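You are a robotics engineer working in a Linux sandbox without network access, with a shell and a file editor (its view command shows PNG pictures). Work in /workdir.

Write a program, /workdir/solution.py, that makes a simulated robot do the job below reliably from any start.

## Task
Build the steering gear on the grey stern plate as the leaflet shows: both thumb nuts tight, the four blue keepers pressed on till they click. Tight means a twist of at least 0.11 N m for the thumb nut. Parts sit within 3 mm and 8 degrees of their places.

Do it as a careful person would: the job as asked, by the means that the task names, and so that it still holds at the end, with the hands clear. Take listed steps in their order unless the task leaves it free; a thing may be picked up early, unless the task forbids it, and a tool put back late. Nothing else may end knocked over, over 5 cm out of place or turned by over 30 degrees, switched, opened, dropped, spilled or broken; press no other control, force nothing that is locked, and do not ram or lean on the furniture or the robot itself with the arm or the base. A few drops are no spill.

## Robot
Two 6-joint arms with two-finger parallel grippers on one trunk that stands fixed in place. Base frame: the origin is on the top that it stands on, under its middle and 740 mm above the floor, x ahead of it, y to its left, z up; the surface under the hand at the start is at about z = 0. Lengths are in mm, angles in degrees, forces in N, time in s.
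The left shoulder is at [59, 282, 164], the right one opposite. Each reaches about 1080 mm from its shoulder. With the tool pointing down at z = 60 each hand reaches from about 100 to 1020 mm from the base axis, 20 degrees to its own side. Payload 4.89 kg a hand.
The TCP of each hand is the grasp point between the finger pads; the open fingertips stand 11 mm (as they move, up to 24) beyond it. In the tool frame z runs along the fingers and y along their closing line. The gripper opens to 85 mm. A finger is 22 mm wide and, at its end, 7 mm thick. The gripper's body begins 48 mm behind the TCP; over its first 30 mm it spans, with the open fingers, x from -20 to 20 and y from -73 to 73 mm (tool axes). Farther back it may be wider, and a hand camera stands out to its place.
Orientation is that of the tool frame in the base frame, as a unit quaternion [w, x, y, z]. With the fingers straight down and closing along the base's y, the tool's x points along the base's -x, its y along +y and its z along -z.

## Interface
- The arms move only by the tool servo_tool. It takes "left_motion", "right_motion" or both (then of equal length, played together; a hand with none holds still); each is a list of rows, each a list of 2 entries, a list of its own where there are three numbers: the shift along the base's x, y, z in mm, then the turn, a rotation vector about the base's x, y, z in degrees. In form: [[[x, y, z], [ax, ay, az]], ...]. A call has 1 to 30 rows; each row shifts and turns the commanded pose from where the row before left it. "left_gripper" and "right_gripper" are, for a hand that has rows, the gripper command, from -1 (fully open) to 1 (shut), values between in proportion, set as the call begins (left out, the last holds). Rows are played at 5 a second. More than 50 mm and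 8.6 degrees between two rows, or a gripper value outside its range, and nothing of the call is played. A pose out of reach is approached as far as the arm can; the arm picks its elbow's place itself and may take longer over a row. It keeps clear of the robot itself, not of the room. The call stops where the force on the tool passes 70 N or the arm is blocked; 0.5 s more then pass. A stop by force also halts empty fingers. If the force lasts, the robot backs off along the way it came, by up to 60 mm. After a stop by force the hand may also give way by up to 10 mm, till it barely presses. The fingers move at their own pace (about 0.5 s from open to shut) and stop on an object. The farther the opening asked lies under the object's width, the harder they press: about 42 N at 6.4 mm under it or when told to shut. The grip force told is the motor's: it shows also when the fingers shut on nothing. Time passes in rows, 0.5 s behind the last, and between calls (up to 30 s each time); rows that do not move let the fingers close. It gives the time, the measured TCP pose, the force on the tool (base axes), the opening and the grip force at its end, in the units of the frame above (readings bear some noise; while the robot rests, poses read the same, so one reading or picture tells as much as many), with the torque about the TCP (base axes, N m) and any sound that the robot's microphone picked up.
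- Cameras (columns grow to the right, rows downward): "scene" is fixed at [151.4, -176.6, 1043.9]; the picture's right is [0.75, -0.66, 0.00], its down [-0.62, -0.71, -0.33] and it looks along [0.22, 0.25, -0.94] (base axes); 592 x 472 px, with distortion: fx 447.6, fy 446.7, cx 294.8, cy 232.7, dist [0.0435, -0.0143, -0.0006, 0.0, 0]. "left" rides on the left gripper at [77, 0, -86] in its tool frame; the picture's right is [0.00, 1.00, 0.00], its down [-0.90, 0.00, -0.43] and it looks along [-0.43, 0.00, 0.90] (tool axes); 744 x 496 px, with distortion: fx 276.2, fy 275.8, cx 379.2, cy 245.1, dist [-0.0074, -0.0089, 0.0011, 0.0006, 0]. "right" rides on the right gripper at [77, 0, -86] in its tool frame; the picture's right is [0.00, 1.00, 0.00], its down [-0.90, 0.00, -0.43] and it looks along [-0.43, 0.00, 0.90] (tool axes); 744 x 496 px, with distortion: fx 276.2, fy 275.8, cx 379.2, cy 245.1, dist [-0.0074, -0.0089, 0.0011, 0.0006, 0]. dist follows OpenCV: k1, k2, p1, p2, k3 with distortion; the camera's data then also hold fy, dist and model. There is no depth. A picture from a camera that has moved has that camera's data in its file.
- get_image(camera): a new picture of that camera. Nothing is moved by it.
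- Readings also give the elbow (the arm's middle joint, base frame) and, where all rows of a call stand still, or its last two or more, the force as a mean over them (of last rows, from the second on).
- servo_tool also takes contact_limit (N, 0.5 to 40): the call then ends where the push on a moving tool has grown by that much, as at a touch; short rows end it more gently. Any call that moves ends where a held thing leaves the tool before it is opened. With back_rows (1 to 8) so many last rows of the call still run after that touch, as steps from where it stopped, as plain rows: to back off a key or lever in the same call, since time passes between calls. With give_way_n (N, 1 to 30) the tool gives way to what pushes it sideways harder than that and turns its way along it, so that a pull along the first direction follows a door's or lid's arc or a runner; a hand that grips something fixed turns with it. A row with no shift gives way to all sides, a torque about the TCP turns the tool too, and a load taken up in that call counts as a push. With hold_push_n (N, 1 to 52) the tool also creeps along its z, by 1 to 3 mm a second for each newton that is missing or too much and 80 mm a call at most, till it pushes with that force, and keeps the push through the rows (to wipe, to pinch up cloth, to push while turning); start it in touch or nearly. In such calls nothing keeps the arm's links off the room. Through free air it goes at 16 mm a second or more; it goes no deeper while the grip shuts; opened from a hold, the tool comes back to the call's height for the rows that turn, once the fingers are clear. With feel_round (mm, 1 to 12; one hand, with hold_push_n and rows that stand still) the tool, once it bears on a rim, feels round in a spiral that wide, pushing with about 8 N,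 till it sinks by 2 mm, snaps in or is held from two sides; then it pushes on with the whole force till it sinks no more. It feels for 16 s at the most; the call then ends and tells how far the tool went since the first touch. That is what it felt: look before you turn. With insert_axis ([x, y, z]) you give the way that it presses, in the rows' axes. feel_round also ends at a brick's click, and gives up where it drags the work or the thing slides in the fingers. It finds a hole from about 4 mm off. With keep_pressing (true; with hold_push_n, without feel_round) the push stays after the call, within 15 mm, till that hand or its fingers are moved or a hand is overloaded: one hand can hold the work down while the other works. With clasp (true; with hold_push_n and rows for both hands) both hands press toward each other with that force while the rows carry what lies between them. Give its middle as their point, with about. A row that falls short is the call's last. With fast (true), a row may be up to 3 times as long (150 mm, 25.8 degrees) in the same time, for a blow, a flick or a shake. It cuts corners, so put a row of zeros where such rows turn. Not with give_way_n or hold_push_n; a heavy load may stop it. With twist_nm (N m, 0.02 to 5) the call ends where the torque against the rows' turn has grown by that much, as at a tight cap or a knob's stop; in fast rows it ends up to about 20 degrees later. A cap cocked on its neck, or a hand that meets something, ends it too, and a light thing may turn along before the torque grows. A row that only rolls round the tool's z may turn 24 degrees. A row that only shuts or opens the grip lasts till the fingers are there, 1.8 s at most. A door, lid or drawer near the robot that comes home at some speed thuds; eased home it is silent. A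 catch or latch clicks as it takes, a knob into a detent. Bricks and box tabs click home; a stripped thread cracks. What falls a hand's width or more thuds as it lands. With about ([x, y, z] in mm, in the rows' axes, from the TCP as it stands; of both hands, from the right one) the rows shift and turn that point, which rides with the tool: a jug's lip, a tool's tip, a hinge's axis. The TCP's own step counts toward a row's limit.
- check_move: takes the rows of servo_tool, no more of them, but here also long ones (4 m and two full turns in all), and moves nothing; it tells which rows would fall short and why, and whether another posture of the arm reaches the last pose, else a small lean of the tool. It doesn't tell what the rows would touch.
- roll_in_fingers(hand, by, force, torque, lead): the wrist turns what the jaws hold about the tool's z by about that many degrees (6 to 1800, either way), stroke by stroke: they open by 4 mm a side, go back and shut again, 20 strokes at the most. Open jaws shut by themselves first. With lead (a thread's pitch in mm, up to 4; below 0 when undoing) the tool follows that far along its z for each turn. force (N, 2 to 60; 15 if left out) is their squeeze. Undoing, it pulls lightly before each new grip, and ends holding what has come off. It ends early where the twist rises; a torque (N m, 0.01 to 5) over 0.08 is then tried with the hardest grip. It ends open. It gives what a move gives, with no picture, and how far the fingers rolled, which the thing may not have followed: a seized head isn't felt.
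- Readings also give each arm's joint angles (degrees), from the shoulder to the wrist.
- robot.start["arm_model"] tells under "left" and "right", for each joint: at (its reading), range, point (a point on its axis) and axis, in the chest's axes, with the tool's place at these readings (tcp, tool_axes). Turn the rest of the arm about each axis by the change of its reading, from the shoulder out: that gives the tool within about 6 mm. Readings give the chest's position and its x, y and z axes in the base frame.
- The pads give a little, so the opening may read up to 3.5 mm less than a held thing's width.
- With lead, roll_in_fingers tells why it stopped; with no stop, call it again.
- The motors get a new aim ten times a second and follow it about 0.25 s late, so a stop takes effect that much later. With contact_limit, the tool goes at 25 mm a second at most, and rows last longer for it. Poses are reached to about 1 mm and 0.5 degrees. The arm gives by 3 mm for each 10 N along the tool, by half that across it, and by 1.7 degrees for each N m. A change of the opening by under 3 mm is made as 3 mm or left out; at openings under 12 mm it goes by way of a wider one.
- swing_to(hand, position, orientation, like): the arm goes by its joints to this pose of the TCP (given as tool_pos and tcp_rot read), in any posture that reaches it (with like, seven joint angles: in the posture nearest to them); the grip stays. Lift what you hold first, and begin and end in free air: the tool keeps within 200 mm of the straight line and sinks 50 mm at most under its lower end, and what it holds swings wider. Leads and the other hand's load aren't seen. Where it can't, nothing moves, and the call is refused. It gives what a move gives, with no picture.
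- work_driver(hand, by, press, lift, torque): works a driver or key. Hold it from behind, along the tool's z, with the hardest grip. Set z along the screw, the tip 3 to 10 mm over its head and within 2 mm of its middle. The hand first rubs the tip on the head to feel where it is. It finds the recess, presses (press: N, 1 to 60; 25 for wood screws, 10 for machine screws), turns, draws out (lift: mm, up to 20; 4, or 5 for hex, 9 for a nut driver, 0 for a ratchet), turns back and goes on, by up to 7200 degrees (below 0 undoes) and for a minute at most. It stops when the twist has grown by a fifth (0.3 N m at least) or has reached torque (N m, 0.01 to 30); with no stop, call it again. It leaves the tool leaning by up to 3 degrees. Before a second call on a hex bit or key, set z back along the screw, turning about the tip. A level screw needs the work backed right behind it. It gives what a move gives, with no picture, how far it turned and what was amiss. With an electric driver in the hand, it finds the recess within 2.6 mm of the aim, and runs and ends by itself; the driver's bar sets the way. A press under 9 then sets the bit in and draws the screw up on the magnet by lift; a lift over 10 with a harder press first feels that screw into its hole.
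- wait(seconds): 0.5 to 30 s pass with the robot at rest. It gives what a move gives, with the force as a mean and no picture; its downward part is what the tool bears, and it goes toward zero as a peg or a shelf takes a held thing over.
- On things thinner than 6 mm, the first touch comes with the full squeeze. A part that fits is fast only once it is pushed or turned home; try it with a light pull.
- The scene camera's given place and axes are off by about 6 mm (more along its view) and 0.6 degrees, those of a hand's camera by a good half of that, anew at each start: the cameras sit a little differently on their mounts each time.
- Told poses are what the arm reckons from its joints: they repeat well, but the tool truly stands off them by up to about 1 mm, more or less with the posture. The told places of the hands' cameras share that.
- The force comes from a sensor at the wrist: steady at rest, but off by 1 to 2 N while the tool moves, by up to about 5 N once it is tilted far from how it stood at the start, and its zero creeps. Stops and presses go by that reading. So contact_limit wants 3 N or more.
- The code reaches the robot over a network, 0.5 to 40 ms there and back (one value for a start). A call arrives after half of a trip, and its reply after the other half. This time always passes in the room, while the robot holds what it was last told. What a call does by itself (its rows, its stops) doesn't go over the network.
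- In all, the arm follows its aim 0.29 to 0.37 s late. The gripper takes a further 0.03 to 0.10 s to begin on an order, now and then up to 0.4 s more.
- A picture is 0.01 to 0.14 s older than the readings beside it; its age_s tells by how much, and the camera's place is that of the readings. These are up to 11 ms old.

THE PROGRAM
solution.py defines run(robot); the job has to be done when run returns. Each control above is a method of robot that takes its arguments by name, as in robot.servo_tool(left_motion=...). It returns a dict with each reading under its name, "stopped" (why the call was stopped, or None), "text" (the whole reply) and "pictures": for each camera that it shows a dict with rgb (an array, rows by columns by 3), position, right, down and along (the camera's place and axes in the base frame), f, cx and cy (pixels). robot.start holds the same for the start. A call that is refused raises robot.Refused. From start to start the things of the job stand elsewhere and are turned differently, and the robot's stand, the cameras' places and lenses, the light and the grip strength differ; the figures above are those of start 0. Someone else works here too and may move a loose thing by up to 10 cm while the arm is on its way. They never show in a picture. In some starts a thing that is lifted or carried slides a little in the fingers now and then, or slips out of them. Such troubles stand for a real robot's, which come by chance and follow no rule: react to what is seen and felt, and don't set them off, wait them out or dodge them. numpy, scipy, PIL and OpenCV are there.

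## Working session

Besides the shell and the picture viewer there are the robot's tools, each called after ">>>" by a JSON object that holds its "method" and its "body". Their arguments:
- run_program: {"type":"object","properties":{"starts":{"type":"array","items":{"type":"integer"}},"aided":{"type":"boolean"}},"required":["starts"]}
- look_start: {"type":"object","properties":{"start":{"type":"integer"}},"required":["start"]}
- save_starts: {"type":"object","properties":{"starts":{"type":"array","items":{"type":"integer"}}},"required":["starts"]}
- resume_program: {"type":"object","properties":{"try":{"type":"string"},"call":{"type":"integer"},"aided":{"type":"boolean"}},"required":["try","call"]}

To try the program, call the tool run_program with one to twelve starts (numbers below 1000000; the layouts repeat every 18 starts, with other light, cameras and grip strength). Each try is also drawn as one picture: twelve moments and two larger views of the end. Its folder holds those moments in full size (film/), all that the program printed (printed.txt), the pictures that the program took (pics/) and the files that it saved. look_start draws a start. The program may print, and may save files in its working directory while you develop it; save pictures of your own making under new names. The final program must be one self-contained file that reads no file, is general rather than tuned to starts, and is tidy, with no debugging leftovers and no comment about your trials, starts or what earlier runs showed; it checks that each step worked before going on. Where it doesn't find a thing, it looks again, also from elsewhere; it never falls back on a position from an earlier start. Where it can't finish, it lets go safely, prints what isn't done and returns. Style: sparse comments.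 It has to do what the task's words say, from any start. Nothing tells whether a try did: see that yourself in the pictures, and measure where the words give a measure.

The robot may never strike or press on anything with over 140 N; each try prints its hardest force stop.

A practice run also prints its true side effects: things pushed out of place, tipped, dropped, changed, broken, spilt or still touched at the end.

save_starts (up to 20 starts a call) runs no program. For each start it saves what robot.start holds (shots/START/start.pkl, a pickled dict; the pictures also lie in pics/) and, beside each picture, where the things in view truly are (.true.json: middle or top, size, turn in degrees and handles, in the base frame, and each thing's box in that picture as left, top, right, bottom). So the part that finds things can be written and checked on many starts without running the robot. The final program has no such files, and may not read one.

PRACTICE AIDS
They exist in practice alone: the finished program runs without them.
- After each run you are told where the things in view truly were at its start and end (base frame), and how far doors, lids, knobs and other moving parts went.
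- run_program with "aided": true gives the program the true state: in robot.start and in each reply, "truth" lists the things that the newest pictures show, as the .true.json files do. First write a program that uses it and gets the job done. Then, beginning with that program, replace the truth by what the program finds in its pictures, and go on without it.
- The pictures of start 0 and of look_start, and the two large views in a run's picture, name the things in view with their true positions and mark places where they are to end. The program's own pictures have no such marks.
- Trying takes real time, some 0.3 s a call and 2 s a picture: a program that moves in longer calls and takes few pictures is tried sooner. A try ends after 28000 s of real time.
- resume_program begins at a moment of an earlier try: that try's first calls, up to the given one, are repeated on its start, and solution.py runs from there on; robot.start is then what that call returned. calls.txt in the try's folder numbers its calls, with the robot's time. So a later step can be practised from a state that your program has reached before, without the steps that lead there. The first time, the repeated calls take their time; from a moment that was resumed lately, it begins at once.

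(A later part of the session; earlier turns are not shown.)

View /workdir/v/a.png

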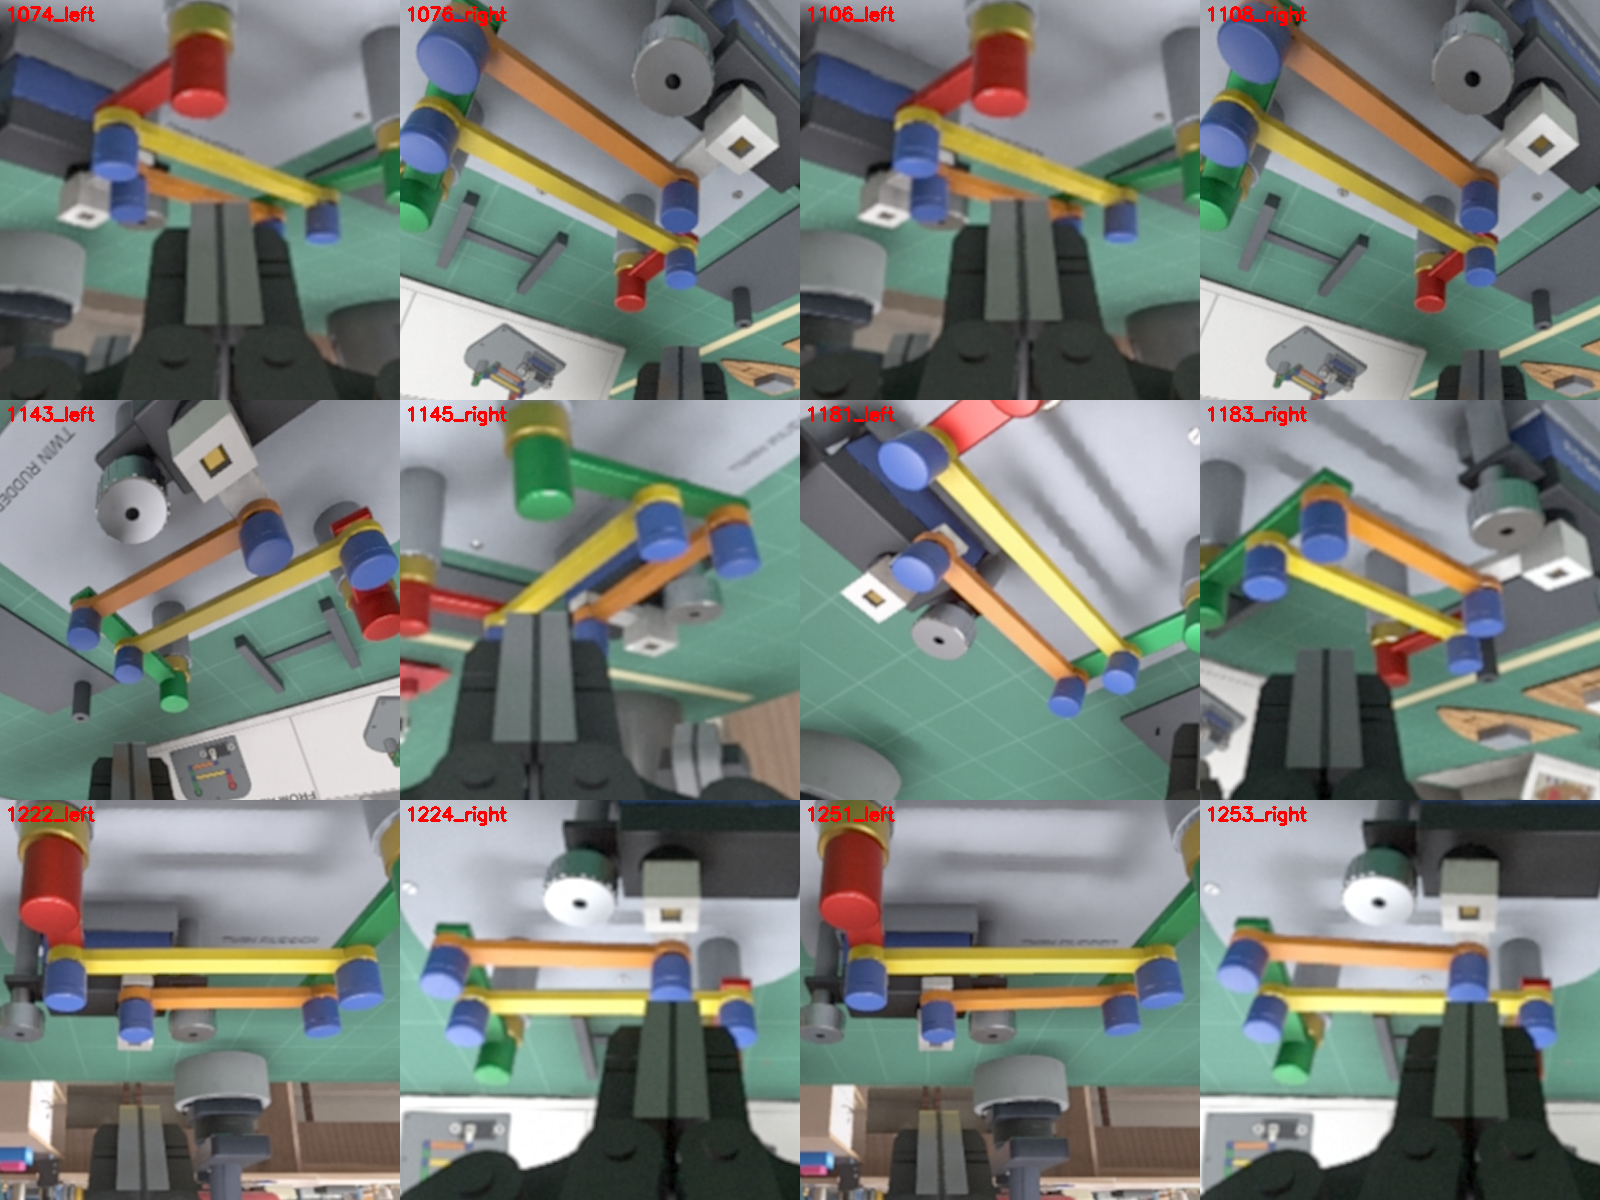

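>>> {"method": "run_program", "body": {"starts": [107,108,109,110,111,112,113,114,115]}}

```text
start 107: the program ran to its end; ended at 1855 s after 1365 calls; force stops 0; side effects: none; picture: runs/044_start107/film.png
truly, at the start (base frame, mm): steering servo middle [306.0, -350.0, 32.0], turned -8.0 degrees; rudder bush middle [198.0, 39.0, 14.0], turned 99.0 degrees; rudder bush middle [201.0, -15.0, 14.0], turned -94.0 degrees; red tiller middle [202.0, 242.0, 7.0], turned 66.0 degrees; green tiller middle [412.0, 110.0, 11.0], turned -180.0 degrees; servo horn middle [519.0, -306.0, 10.0], turned -119.0 degrees; tie bar middle [503.0, 40.0, 14.0], turned -87.0 degrees; drag link middle [455.0, 20.0, 15.0], turned -90.0 degrees; thumb nut middle [219.0, 87.0, 11.0], turned 129.0 degrees; thumb nut middle [170.0, 147.0, 11.0], turned 5.0 degrees; link keeper middle [621.0, 267.0, 7.0], turned -104.0 degrees; link keeper middle [443.0, 109.0, 7.0], turned -51.0 degrees; link keeper middle [444.0, -246.0, 7.0], turned 36.0 degrees; link keeper middle [495.0, -107.0, 7.0], turned 28.0 degrees; leaflet middle [645.0, 11.0, 133.0], turned -93.0 degrees; fore deck middle [535.0, 391.0, 9.0], turned -90.0 degrees
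truly, at the end (base frame, mm): steering servo middle [270.0, 60.0, 45.0], turned -91.0 degrees; rudder bush middle [370.0, 70.0, 50.0], turned 77.0 degrees; rudder bush middle [370.0, -30.0, 50.0], turned -55.0 degrees; red tiller middle [350.0, 70.0, 57.0], turned -91.0 degrees; green tiller middle [336.0, -30.0, 57.0], turned -90.0 degrees; servo horn middle [285.0, 46.0, 73.0], turned -91.0 degrees; tie bar middle [329.0, 20.0, 71.0], turned -90.0 degrees; drag link middle [300.0, 8.0, 70.0], turned -91.0 degrees; thumb nut middle [270.0, 101.0, 63.0], turned 57.0 degrees; thumb nut middle [270.0, 19.0, 63.0], turned 5.0 degrees; link keeper middle [301.0, 46.0, 80.0], turned -100.0 degrees; link keeper middle [329.0, 70.0, 80.0], turned -82.0 degrees; link keeper middle [329.0, -30.0, 80.0], turned 84.0 degrees; link keeper middle [299.0, -30.0, 79.0], turned 76.0 degrees; leaflet middle [645.0, 11.0, 133.0], turned -93.0 degrees; wheelhouse roof middle [280.0, 340.0, 12.0], turned -90.0 degrees
Trouble while trying to fit the red tiller: the red tiller isn't where it was
Trouble while trying to fit the red tiller: the right arm was stopped: it fell short
The steering gear is built.

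start 108: the program ran to its end; ended at 2298 s after 1673 calls; force stops 0; side effects: none; picture: runs/044_start108/film.png
truly, at the start (base frame, mm): steering servo middle [166.0, -225.0, 32.0], turned -92.0 degrees; rudder bush middle [454.0, -3.0, 14.0], turned 112.0 degrees; rudder bush middle [394.0, -25.0, 14.0], turned 23.0 degrees; red tiller middle [352.0, 324.0, 7.0], turned 81.0 degrees; green tiller middle [476.0, -219.0, 7.0], turned 0.0 degrees; servo horn middle [534.0, -123.0, 10.0], turned 177.0 degrees; tie bar middle [505.0, 70.0, 14.0], turned -90.0 degrees; drag link middle [454.0, 76.0, 14.0], turned -91.0 degrees; thumb nut middle [145.0, 294.0, 11.0], turned -40.0 degrees; thumb nut middle [486.0, -61.0, 11.0], turned 154.0 degrees; link keeper middle [210.0, 134.0, 7.0], turned -88.0 degrees; link keeper middle [465.0, 224.0, 7.0], turned -77.0 degrees; link keeper middle [374.0, -244.0, 7.0], turned 174.0 degrees; link keeper middle [436.0, 175.0, 7.0], turned -3.0 degrees; leaflet middle [667.0, 31.0, 133.0], turned -89.0 degrees; fore deck middle [535.0, 441.0, 9.0], turned -90.0 degrees
truly, at the end (base frame, mm): steering servo middle [270.0, 110.0, 45.0], turned -90.0 degrees; rudder bush middle [370.0, 120.0, 50.0], turned 82.0 degrees; rudder bush middle [370.0, 19.0, 50.0], turned 0.0 degrees; red tiller middle [350.0, 120.0, 57.0], turned -90.0 degrees; green tiller middle [336.0, 19.0, 57.0], turned -90.0 degrees; servo horn middle [285.0, 95.0, 73.0], turned -90.0 degrees; tie bar middle [329.0, 69.0, 71.0], turned -90.0 degrees; drag link middle [300.0, 57.0, 70.0], turned -91.0 degrees; thumb nut middle [270.0, 151.0, 63.0], turned -127.0 degrees; thumb nut middle [270.0, 69.0, 63.0], turned -160.0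 degrees; link keeper middle [301.0, 95.0, 80.0], turned -65.0 degrees; link keeper middle [329.0, 120.0, 80.0], turned -109.0 degrees; link keeper middle [299.0, 19.0, 79.0], turned -119.0 degrees; link keeper middle [329.0, 19.0, 80.0], turned -47.0 degrees; leaflet middle [667.0, 31.0, 133.0], turned -89.0 degrees; wheelhouse roof middle [280.0, 390.0, 12.0], turned -90.0 degrees
Trouble while trying to fit the keeper: the keeper doesn't sit well in the fingers
The steering gear is built.

start 109: the program ran to its end; ended at 1587 s after 1239 calls; force stops 0; side effects: none; picture: runs/044_start109/film.png
truly, at the start (base frame, mm): steering servo middle [166.0, -190.0, 32.0], turned 36.0 degrees; rudder bush middle [150.0, -52.0, 14.0], turned 163.0 degrees; rudder bush middle [202.0, -123.0, 14.0], turned 2.0 degrees; red tiller middle [220.0, 98.0, 10.0], turned -12.0 degrees; green tiller middle [370.0, -303.0, 7.0], turned -149.0 degrees; servo horn middle [462.0, -69.0, 10.0], turned 27.0 degrees; tie bar middle [506.0, 49.0, 14.0], turned -92.0 degrees; drag link middle [455.0, 70.0, 15.0], turned -90.0 degrees; thumb nut middle [401.0, 197.0, 11.0], turned 0.0 degrees; thumb nut middle [530.0, -102.0, 11.0], turned 98.0 degrees; link keeper middle [516.0, 229.0, 7.0], turned -139.0 degrees; link keeper middle [170.0, 265.0, 7.0], turned 57.0 degrees; link keeper middle [421.0, -13.0, 7.0], turned 129.0 degrees; link keeper middle [456.0, -8.0, 7.0], turned -80.0 degrees; leaflet middle [667.0, 57.0, 133.0], turned -89.0 degrees; fore deck middle [535.0, 441.0, 9.0], turned -90.0 degrees
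truly, at the end (base frame, mm): steering servo middle [270.0, 110.0, 45.0], turned -90.0 degrees; rudder bush middle [370.0, 20.0, 50.0], turned -158.0 degrees; rudder bush middle [370.0, 120.0, 50.0], turned -7.0 degrees; red tiller middle [350.0, 120.0, 57.0], turned -90.0 degrees; green tiller middle [336.0, 20.0, 57.0], turned -90.0 degrees; servo horn middle [285.0, 96.0, 73.0], turned -90.0 degrees; tie bar middle [329.0, 70.0, 71.0], turned -89.0 degrees; drag link middle [300.0, 58.0, 70.0], turned -90.0 degrees; thumb nut middle [270.0, 69.0, 63.0], turned -111.0 degrees; thumb nut middle [270.0, 151.0, 63.0], turned 101.0 degrees; link keeper middle [329.0, 119.0, 80.0], turned -170.0 degrees; link keeper middle [301.0, 96.0, 80.0], turned 54.0 degrees; link keeper middle [329.0, 20.0, 80.0], turned 168.0 degrees; link keeper middle [299.0, 20.0, 79.0], turned -38.0 degrees; leaflet middle [667.0, 57.0, 133.0], turned -89.0 degrees; wheelhouse roof middle [280.0, 390.0, 12.0], turned -90.0 degrees
The steering gear is built.

start 110: the program ran to its end; ended at 1618 s after 1210 calls; force stops 0; side effects: none; picture: runs/044_start110/film.png
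truly, at the start (base frame, mm): steering servo middle [134.0, -131.0, 32.0], turned -176.0 degrees; rudder bush middle [487.0, 210.0, 14.0], turned -174.0 degrees; rudder bush middle [132.0, -60.0, 14.0], turned -46.0 degrees; red tiller middle [146.0, 136.0, 7.0], turned -162.0 degrees; green tiller middle [435.0, -431.0, 7.0], turned 27.0 degrees; servo horn middle [285.0, -409.0, 10.0], turned 152.0 degrees; tie bar middle [503.0, -48.0, 14.0], turned -95.0 degrees; drag link middle [455.0, -30.0, 15.0], turned -90.0 degrees; thumb nut middle [177.0, 10.0, 11.0], turned -166.0 degrees; thumb nut middle [222.0, -9.0, 11.0], turned -135.0 degrees; link keeper middle [479.0, 172.0, 7.0], turned -62.0 degrees; link keeper middle [420.0, 223.0, 7.0], turned -127.0 degrees; link keeper middle [533.0, 170.0, 7.0], turned -86.0 degrees; link keeper middle [443.0, -337.0, 7.0], turned -166.0 degrees; leaflet middle [638.0, -146.0, 133.0], turned -90.0 degrees; fore deck middle [535.0, 341.0, 9.0], turned -90.0 degrees
truly, at the end (base frame, mm): steering servo middle [270.0, 10.0, 45.0], turned -90.0 degrees; rudder bush middle [370.0, 20.0, 50.0], turned 163.0 degrees; rudder bush middle [371.0, -80.0, 50.0], turned -43.0 degrees; red tiller middle [350.0, 20.0, 57.0], turned -91.0 degrees; green tiller middle [336.0, -80.0, 57.0], turned -91.0 degrees; servo horn middle [284.0, -4.0, 73.0], turned -90.0 degrees; tie bar middle [330.0, -29.0, 71.0], turned -90.0 degrees; drag link middle [300.0, -42.0, 70.0], turned -90.0 degrees; thumb nut middle [270.0, -31.0, 63.0], turned -158.0 degrees; thumb nut middle [270.0, 51.0, 63.0], turned 148.0 degrees; link keeper middle [300.0, -79.0, 79.0], turned -98.0 degrees; link keeper middle [300.0, -4.0, 80.0], turned -149.0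 degrees; link keeper middle [329.0, 21.0, 80.0], turned -138.0 degrees; link keeper middle [330.0, -80.0, 80.0], turned -133.0 degrees; aft deck middle [405.0, 345.0, 16.0], turned -90.0 degrees; fore deck middle [535.0, 341.0, 9.0], turned -90.0 degrees
The steering gear is built.

start 111: the program ran to its end; ended at 1669 s after 1306 calls; force stops 0; side effects: none; picture: runs/044_start111/film.png
truly, at the start (base frame, mm): steering servo middle [512.0, -255.0, 32.0], turned 52.0 degrees; rudder bush middle [268.0, -54.0, 8.0], turned -161.0 degrees; rudder bush middle [385.0, -102.0, 18.0], turned 132.0 degrees; red tiller middle [118.0, 190.0, 7.0], turned 148.0 degrees; green tiller middle [159.0, -19.0, 7.0], turned 152.0 degrees; servo horn middle [211.0, -157.0, 10.0], turned 11.0 degrees; tie bar middle [517.0, 63.0, 14.0], turned -90.0 degrees; drag link middle [455.0, 70.0, 15.0], turned -90.0 degrees; thumb nut middle [413.0, 58.0, 12.0], turned -178.0 degrees; thumb nut middle [157.0, -122.0, 11.0], turned -111.0 degrees; link keeper middle [396.0, 166.0, 7.0], turned 30.0 degrees; link keeper middle [177.0, 119.0, 7.0], turned 24.0 degrees; link keeper middle [427.0, -235.0, 7.0], turned 37.0 degrees; link keeper middle [488.0, 244.0, 7.0], turned -156.0 degrees; leaflet middle [656.0, 29.0, 133.0], turned -94.0 degrees
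truly, at the end (base frame, mm): steering servo middle [270.0, 110.0, 45.0], turned -90.0 degrees; rudder bush middle [371.0, 20.0, 50.0], turned 137.0 degrees; rudder bush middle [370.0, 120.0, 50.0], turned 173.0 degrees; red tiller middle [350.0, 120.0, 57.0], turned -91.0 degrees; green tiller middle [336.0, 20.0, 57.0], turned -91.0 degrees; servo horn middle [285.0, 96.0, 73.0], turned -90.0 degrees; tie bar middle [329.0, 70.0, 71.0], turned -90.0 degrees; drag link middle [300.0, 58.0, 70.0], turned -90.0 degrees; thumb nut middle [270.0, 151.0, 63.0], turned 98.0 degrees; thumb nut middle [270.0, 69.0, 63.0], turned -77.0 degrees; link keeper middle [301.0, 96.0, 80.0], turned -41.0 degrees; link keeper middle [300.0, 20.0, 79.0], turned 35.0 degrees; link keeper middle [330.0, 20.0, 80.0], turned 84.0 degrees; link keeper middle [329.0, 120.0, 80.0], turned 174.0 degrees; leaflet middle [656.0, 29.0, 133.0], turned -94.0 degrees; wheelhouse roof middle [280.0, 390.0, 12.0], turned -90.0 degrees
The steering gear is built.

start 112: the program ran to its end; ended at 1808 s after 1370 calls; force stops 0; side effects: none; picture: runs/044_start112/film.png
truly, at the start (base frame, mm): steering servo middle [449.0, -257.0, 32.0], turned -95.0 degrees; rudder bush middle [403.0, 122.0, 14.0], turned 5.0 degrees; rudder bush middle [293.0, -198.0, 18.0], turned -60.0 degrees; red tiller middle [84.0, 214.0, 7.0], turned 102.0 degrees; green tiller middle [234.0, -338.0, 7.0], turned 20.0 degrees; servo horn middle [126.0, 21.0, 10.0], turned -179.0 degrees; tie bar middle [447.0, -24.0, 14.0], turned -99.0 degrees; drag link middle [405.0, -30.0, 15.0], turned -90.0 degrees; thumb nut middle [200.0, 86.0, 11.0], turned 157.0 degrees; thumb nut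 middle [420.0, -154.0, 11.0], turned -106.0 degrees; link keeper middle [358.0, 241.0, 7.0], turned 119.0 degrees; link keeper middle [402.0, 221.0, 7.0], turned -147.0 degrees; link keeper middle [354.0, -314.0, 7.0], turned -118.0 degrees; link keeper middle [72.0, -169.0, 7.0], turned -170.0 degrees; leaflet middle [591.0, -106.0, 133.0], turned -89.0 degrees; fore deck middle [485.0, 341.0, 9.0], turned -90.0 degrees
truly, at the end (base frame, mm): steering servo middle [220.0, 10.0, 45.0], turned -90.0 degrees; rudder bush middle [320.0, 19.0, 50.0], turned -45.0 degrees; rudder bush middle [321.0, -80.0, 50.0], turned 0.0 degrees; red tiller middle [300.0, 19.0, 57.0], turned -90.0 degrees; green tiller middle [286.0, -79.0, 57.0], turned -91.0 degrees; servo horn middle [235.0, -4.0, 73.0], turned -90.0 degrees; tie bar middle [280.0, -30.0, 71.0], turned -89.0 degrees; drag link middle [250.0, -41.0, 70.0], turned -90.0 degrees; thumb nut middle [220.0, 51.0, 63.0], turned 97.0 degrees; thumb nut middle [220.0, -31.0, 63.0], turned -85.0 degrees; link keeper middle [280.0, -79.0, 80.0], turned 68.0 degrees; link keeper middle [279.0, 20.0, 80.0], turned 166.0 degrees; link keeper middle [250.0, -79.0, 79.0], turned -69.0 degrees; link keeper middle [251.0, -4.0, 80.0], turned 169.0 degrees; leaflet middle [591.0, -106.0, 133.0], turned -89.0 degrees; wheelhouse roof middle [230.0, 290.0, 12.0], turned -90.0 degrees
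Trouble while trying to fit the nut: the nut isn't where it was
The steering gear is built.

start 113: the program ran to its end; ended at 1696 s after 1319 calls; force stops 0; side effects: none; picture: runs/044_start113/film.png
truly, at the start (base frame, mm): steering servo middle [504.0, -130.0, 32.0], turned 121.0 degrees; rudder bush middle [123.0, 193.0, 14.0], turned -156.0 degrees; rudder bush middle [456.0, -39.0, 14.0], turned -62.0 degrees; red tiller middle [266.0, -44.0, 15.0], turned 60.0 degrees; green tiller middle [393.0, -238.0, 7.0], turned -32.0 degrees; servo horn middle [147.0, 52.0, 10.0], turned 38.0 degrees; tie bar middle [498.0, 0.0, 10.0], turned -85.0 degrees; drag link middle [455.0, 70.0, 15.0], turned -90.0 degrees; thumb nut middle [413.0, 18.0, 12.0], turned 142.0 degrees; thumb nut middle [347.0, -45.0, 11.0], turned -55.0 degrees; link keeper middle [218.0, 169.0, 7.0], turned -1.0 degrees; link keeper middle [139.0, 136.0, 7.0], turned 52.0 degrees; link keeper middle [483.0, -332.0, 7.0], turned -22.0 degrees; link keeper middle [206.0, 104.0, 7.0], turned -53.0 degrees; leaflet middle [662.0, -39.0, 133.0], turned -88.0 degrees
truly, at the end (base frame, mm): steering servo middle [270.0, 110.0, 45.0], turned -90.0 degrees; rudder bush middle [371.0, 20.0, 50.0], turned -135.0 degrees; rudder bush middle [370.0, 120.0, 50.0], turned -95.0 degrees; red tiller middle [350.0, 120.0, 57.0], turned -89.0 degrees; green tiller middle [336.0, 20.0, 57.0], turned -90.0 degrees; servo horn middle [285.0, 96.0, 73.0], turned -92.0 degrees; tie bar middle [330.0, 70.0, 71.0], turned -89.0 degrees; drag link middle [300.0, 58.0, 70.0], turned -90.0 degrees; thumb nut middle [270.0, 151.0, 63.0], turned 77.0 degrees; thumb nut middle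 [270.0, 69.0, 63.0], turned -116.0 degrees; link keeper middle [301.0, 95.0, 80.0], turned -27.0 degrees; link keeper middle [300.0, 20.0, 79.0], turned 76.0 degrees; link keeper middle [329.0, 119.0, 80.0], turned 35.0 degrees; link keeper middle [330.0, 20.0, 80.0], turned -99.0 degrees; leaflet middle [662.0, -39.0, 133.0], turned -88.0 degrees; wheelhouse roof middle [280.0, 390.0, 12.0], turned -90.0 degrees
The steering gear is built.

start 114: the program ran to its end; ended at 1463 s after 1150 calls; force stops 0; side effects: none; picture: runs/044_start114/film.png
truly, at the start (base frame, mm): steering servo middle [478.0, -199.0, 32.0], turned 71.0 degrees; rudder bush middle [118.0, 39.0, 14.0], turned 159.0 degrees; rudder bush middle [476.0, -15.0, 14.0], turned 27.0 degrees; red tiller middle [475.0, 201.0, 7.0], turned -5.0 degrees; green tiller middle [299.0, 198.0, 10.0], turned 138.0 degrees; servo horn middle [508.0, -94.0, 10.0], turned -39.0 degrees; tie bar middle [501.0, 75.0, 14.0], turned -93.0 degrees; drag link middle [460.0, 67.0, 15.0], turned -92.0 degrees; thumb nut middle [297.0, 252.0, 15.0], turned -179.0 degrees; thumb nut middle [121.0, -117.0, 11.0], turned 102.0 degrees; link keeper middle [536.0, -11.0, 7.0], turned 62.0 degrees; link keeper middle [579.0, 178.0, 7.0], turned 107.0 degrees; link keeper middle [217.0, -207.0, 7.0], turned 71.0 degrees; link keeper middle [231.0, 84.0, 7.0], turned 25.0 degrees; leaflet middle [661.0, -77.0, 133.0], turned -90.0 degrees
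truly, at the end (base frame, mm): steering servo middle [270.0, 110.0, 45.0], turned -90.0 degrees; rudder bush middle [370.0, 20.0, 50.0], turned 159.0 degrees; rudder bush middle [370.0, 120.0, 50.0], turned -5.0 degrees; red tiller middle [351.0, 120.0, 57.0], turned -89.0 degrees; green tiller middle [335.0, 20.0, 57.0], turned -90.0 degrees; servo horn middle [285.0, 96.0, 73.0], turned -90.0 degrees; tie bar middle [329.0, 69.0, 70.0], turned -90.0 degrees; drag link middle [300.0, 58.0, 70.0], turned -91.0 degrees; thumb nut middle [270.0, 69.0, 63.0], turned 156.0 degrees; thumb nut middle [270.0, 151.0, 63.0], turned 81.0 degrees; link keeper middle [329.0, 20.0, 80.0], turned 103.0 degrees; link keeper middle [329.0, 119.0, 80.0], turned 155.0 degrees; link keeper middle [299.0, 20.0, 79.0], turned 20.0 degrees; link keeper middle [301.0, 96.0, 80.0], turned 8.0 degrees; leaflet middle [661.0, -77.0, 133.0], turned -90.0 degrees; wheelhouse roof middle [280.0, 390.0, 12.0], turned -90.0 degrees
The steering gear is built.

start 115: the program ran to its end; ended at 1918 s after 1429 calls; force stops 0; side effects: none; picture: runs/044_start115/film.png
truly, at the start (base frame, mm): steering servo middle [235.0, -338.0, 32.0], turned 20.0 degrees; rudder bush middle [217.0, 90.0, 14.0], turned -137.0 degrees; rudder bush middle [517.0, -215.0, 14.0], turned 171.0 degrees; red tiller middle [515.0, 240.0, 7.0], turned -60.0 degrees; green tiller middle [359.0, -75.0, 13.0], turned 31.0 degrees; servo horn middle [436.0, -221.0, 10.0], turned -129.0 degrees; tie bar middle [538.0, 73.0, 3.0], turned -86.0 degrees; drag link middle [460.0, 71.0, 15.0], turned -93.0 degrees; thumb nut middle [149.0, -14.0, 11.0], turned -108.0 degrees; thumb nut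 middle [248.0, -181.0, 10.0], turned 0.0 degrees; link keeper middle [608.0, 280.0, 7.0], turned 82.0 degrees; link keeper middle [498.0, -1.0, 7.0], turned -21.0 degrees; link keeper middle [203.0, -174.0, 7.0], turned -27.0 degrees; link keeper middle [495.0, -108.0, 7.0], turned -86.0 degrees; leaflet middle [664.0, -29.0, 133.0], turned -91.0 degrees; fore deck middle [535.0, 441.0, 9.0], turned -90.0 degrees
truly, at the end (base frame, mm): steering servo middle [270.0, 110.0, 45.0], turned -91.0 degrees; rudder bush middle [370.0, 120.0, 50.0], turned 151.0 degrees; rudder bush middle [370.0, 20.0, 50.0], turned -114.0 degrees; red tiller middle [351.0, 120.0, 57.0], turned -89.0 degrees; green tiller middle [336.0, 21.0, 57.0], turned -91.0 degrees; servo horn middle [285.0, 96.0, 73.0], turned -91.0 degrees; tie bar middle [330.0, 70.0, 71.0], turned -90.0 degrees; drag link middle [300.0, 59.0, 70.0], turned -90.0 degrees; thumb nut middle [270.0, 69.0, 63.0], turned -114.0 degrees; thumb nut middle [270.0, 151.0, 63.0], turned -142.0 degrees; link keeper middle [329.0, 120.0, 80.0], turned 47.0 degrees; link keeper middle [299.0, 21.0, 79.0], turned -67.0 degrees; link keeper middle [300.0, 96.0, 80.0], turned -55.0 degrees; link keeper middle [329.0, 21.0, 80.0], turned -39.0 degrees; leaflet middle [664.0, -29.0, 133.0], turned -91.0 degrees; wheelhouse roof middle [280.0, 390.0, 12.0], turned -90.0 degrees
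Trouble while trying to fit the nut: the left arm didn't arrive: stopped in row 26 (left hand): the held thing left the tool; the commanded pose is now the measured one
Trouble while trying to fit the bush: the right arm didn't arrive: stopped in row 5 (right hand): the held thing left the tool; the commanded pose is now the measured one
Trouble while trying to fit the bush: the left arm didn't arrive: stopped in row 6 (left hand): the held thing left the tool; the commanded pose is now the measured one
The steering gear is built.
```

```bash
cd /workdir && md5sum solution.py final_043.py && python3 -m py_compile solution.py && wc -l solution.py && grep -nE "open\(|pickle|truth|imwrite|np\.load" solution.py | head
```

```text
aa67d1e6730d2368b20eb45af2d535c7  solution.py
aa67d1e6730d2368b20eb45af2d535c7  final_043.py
2461 solution.py
```

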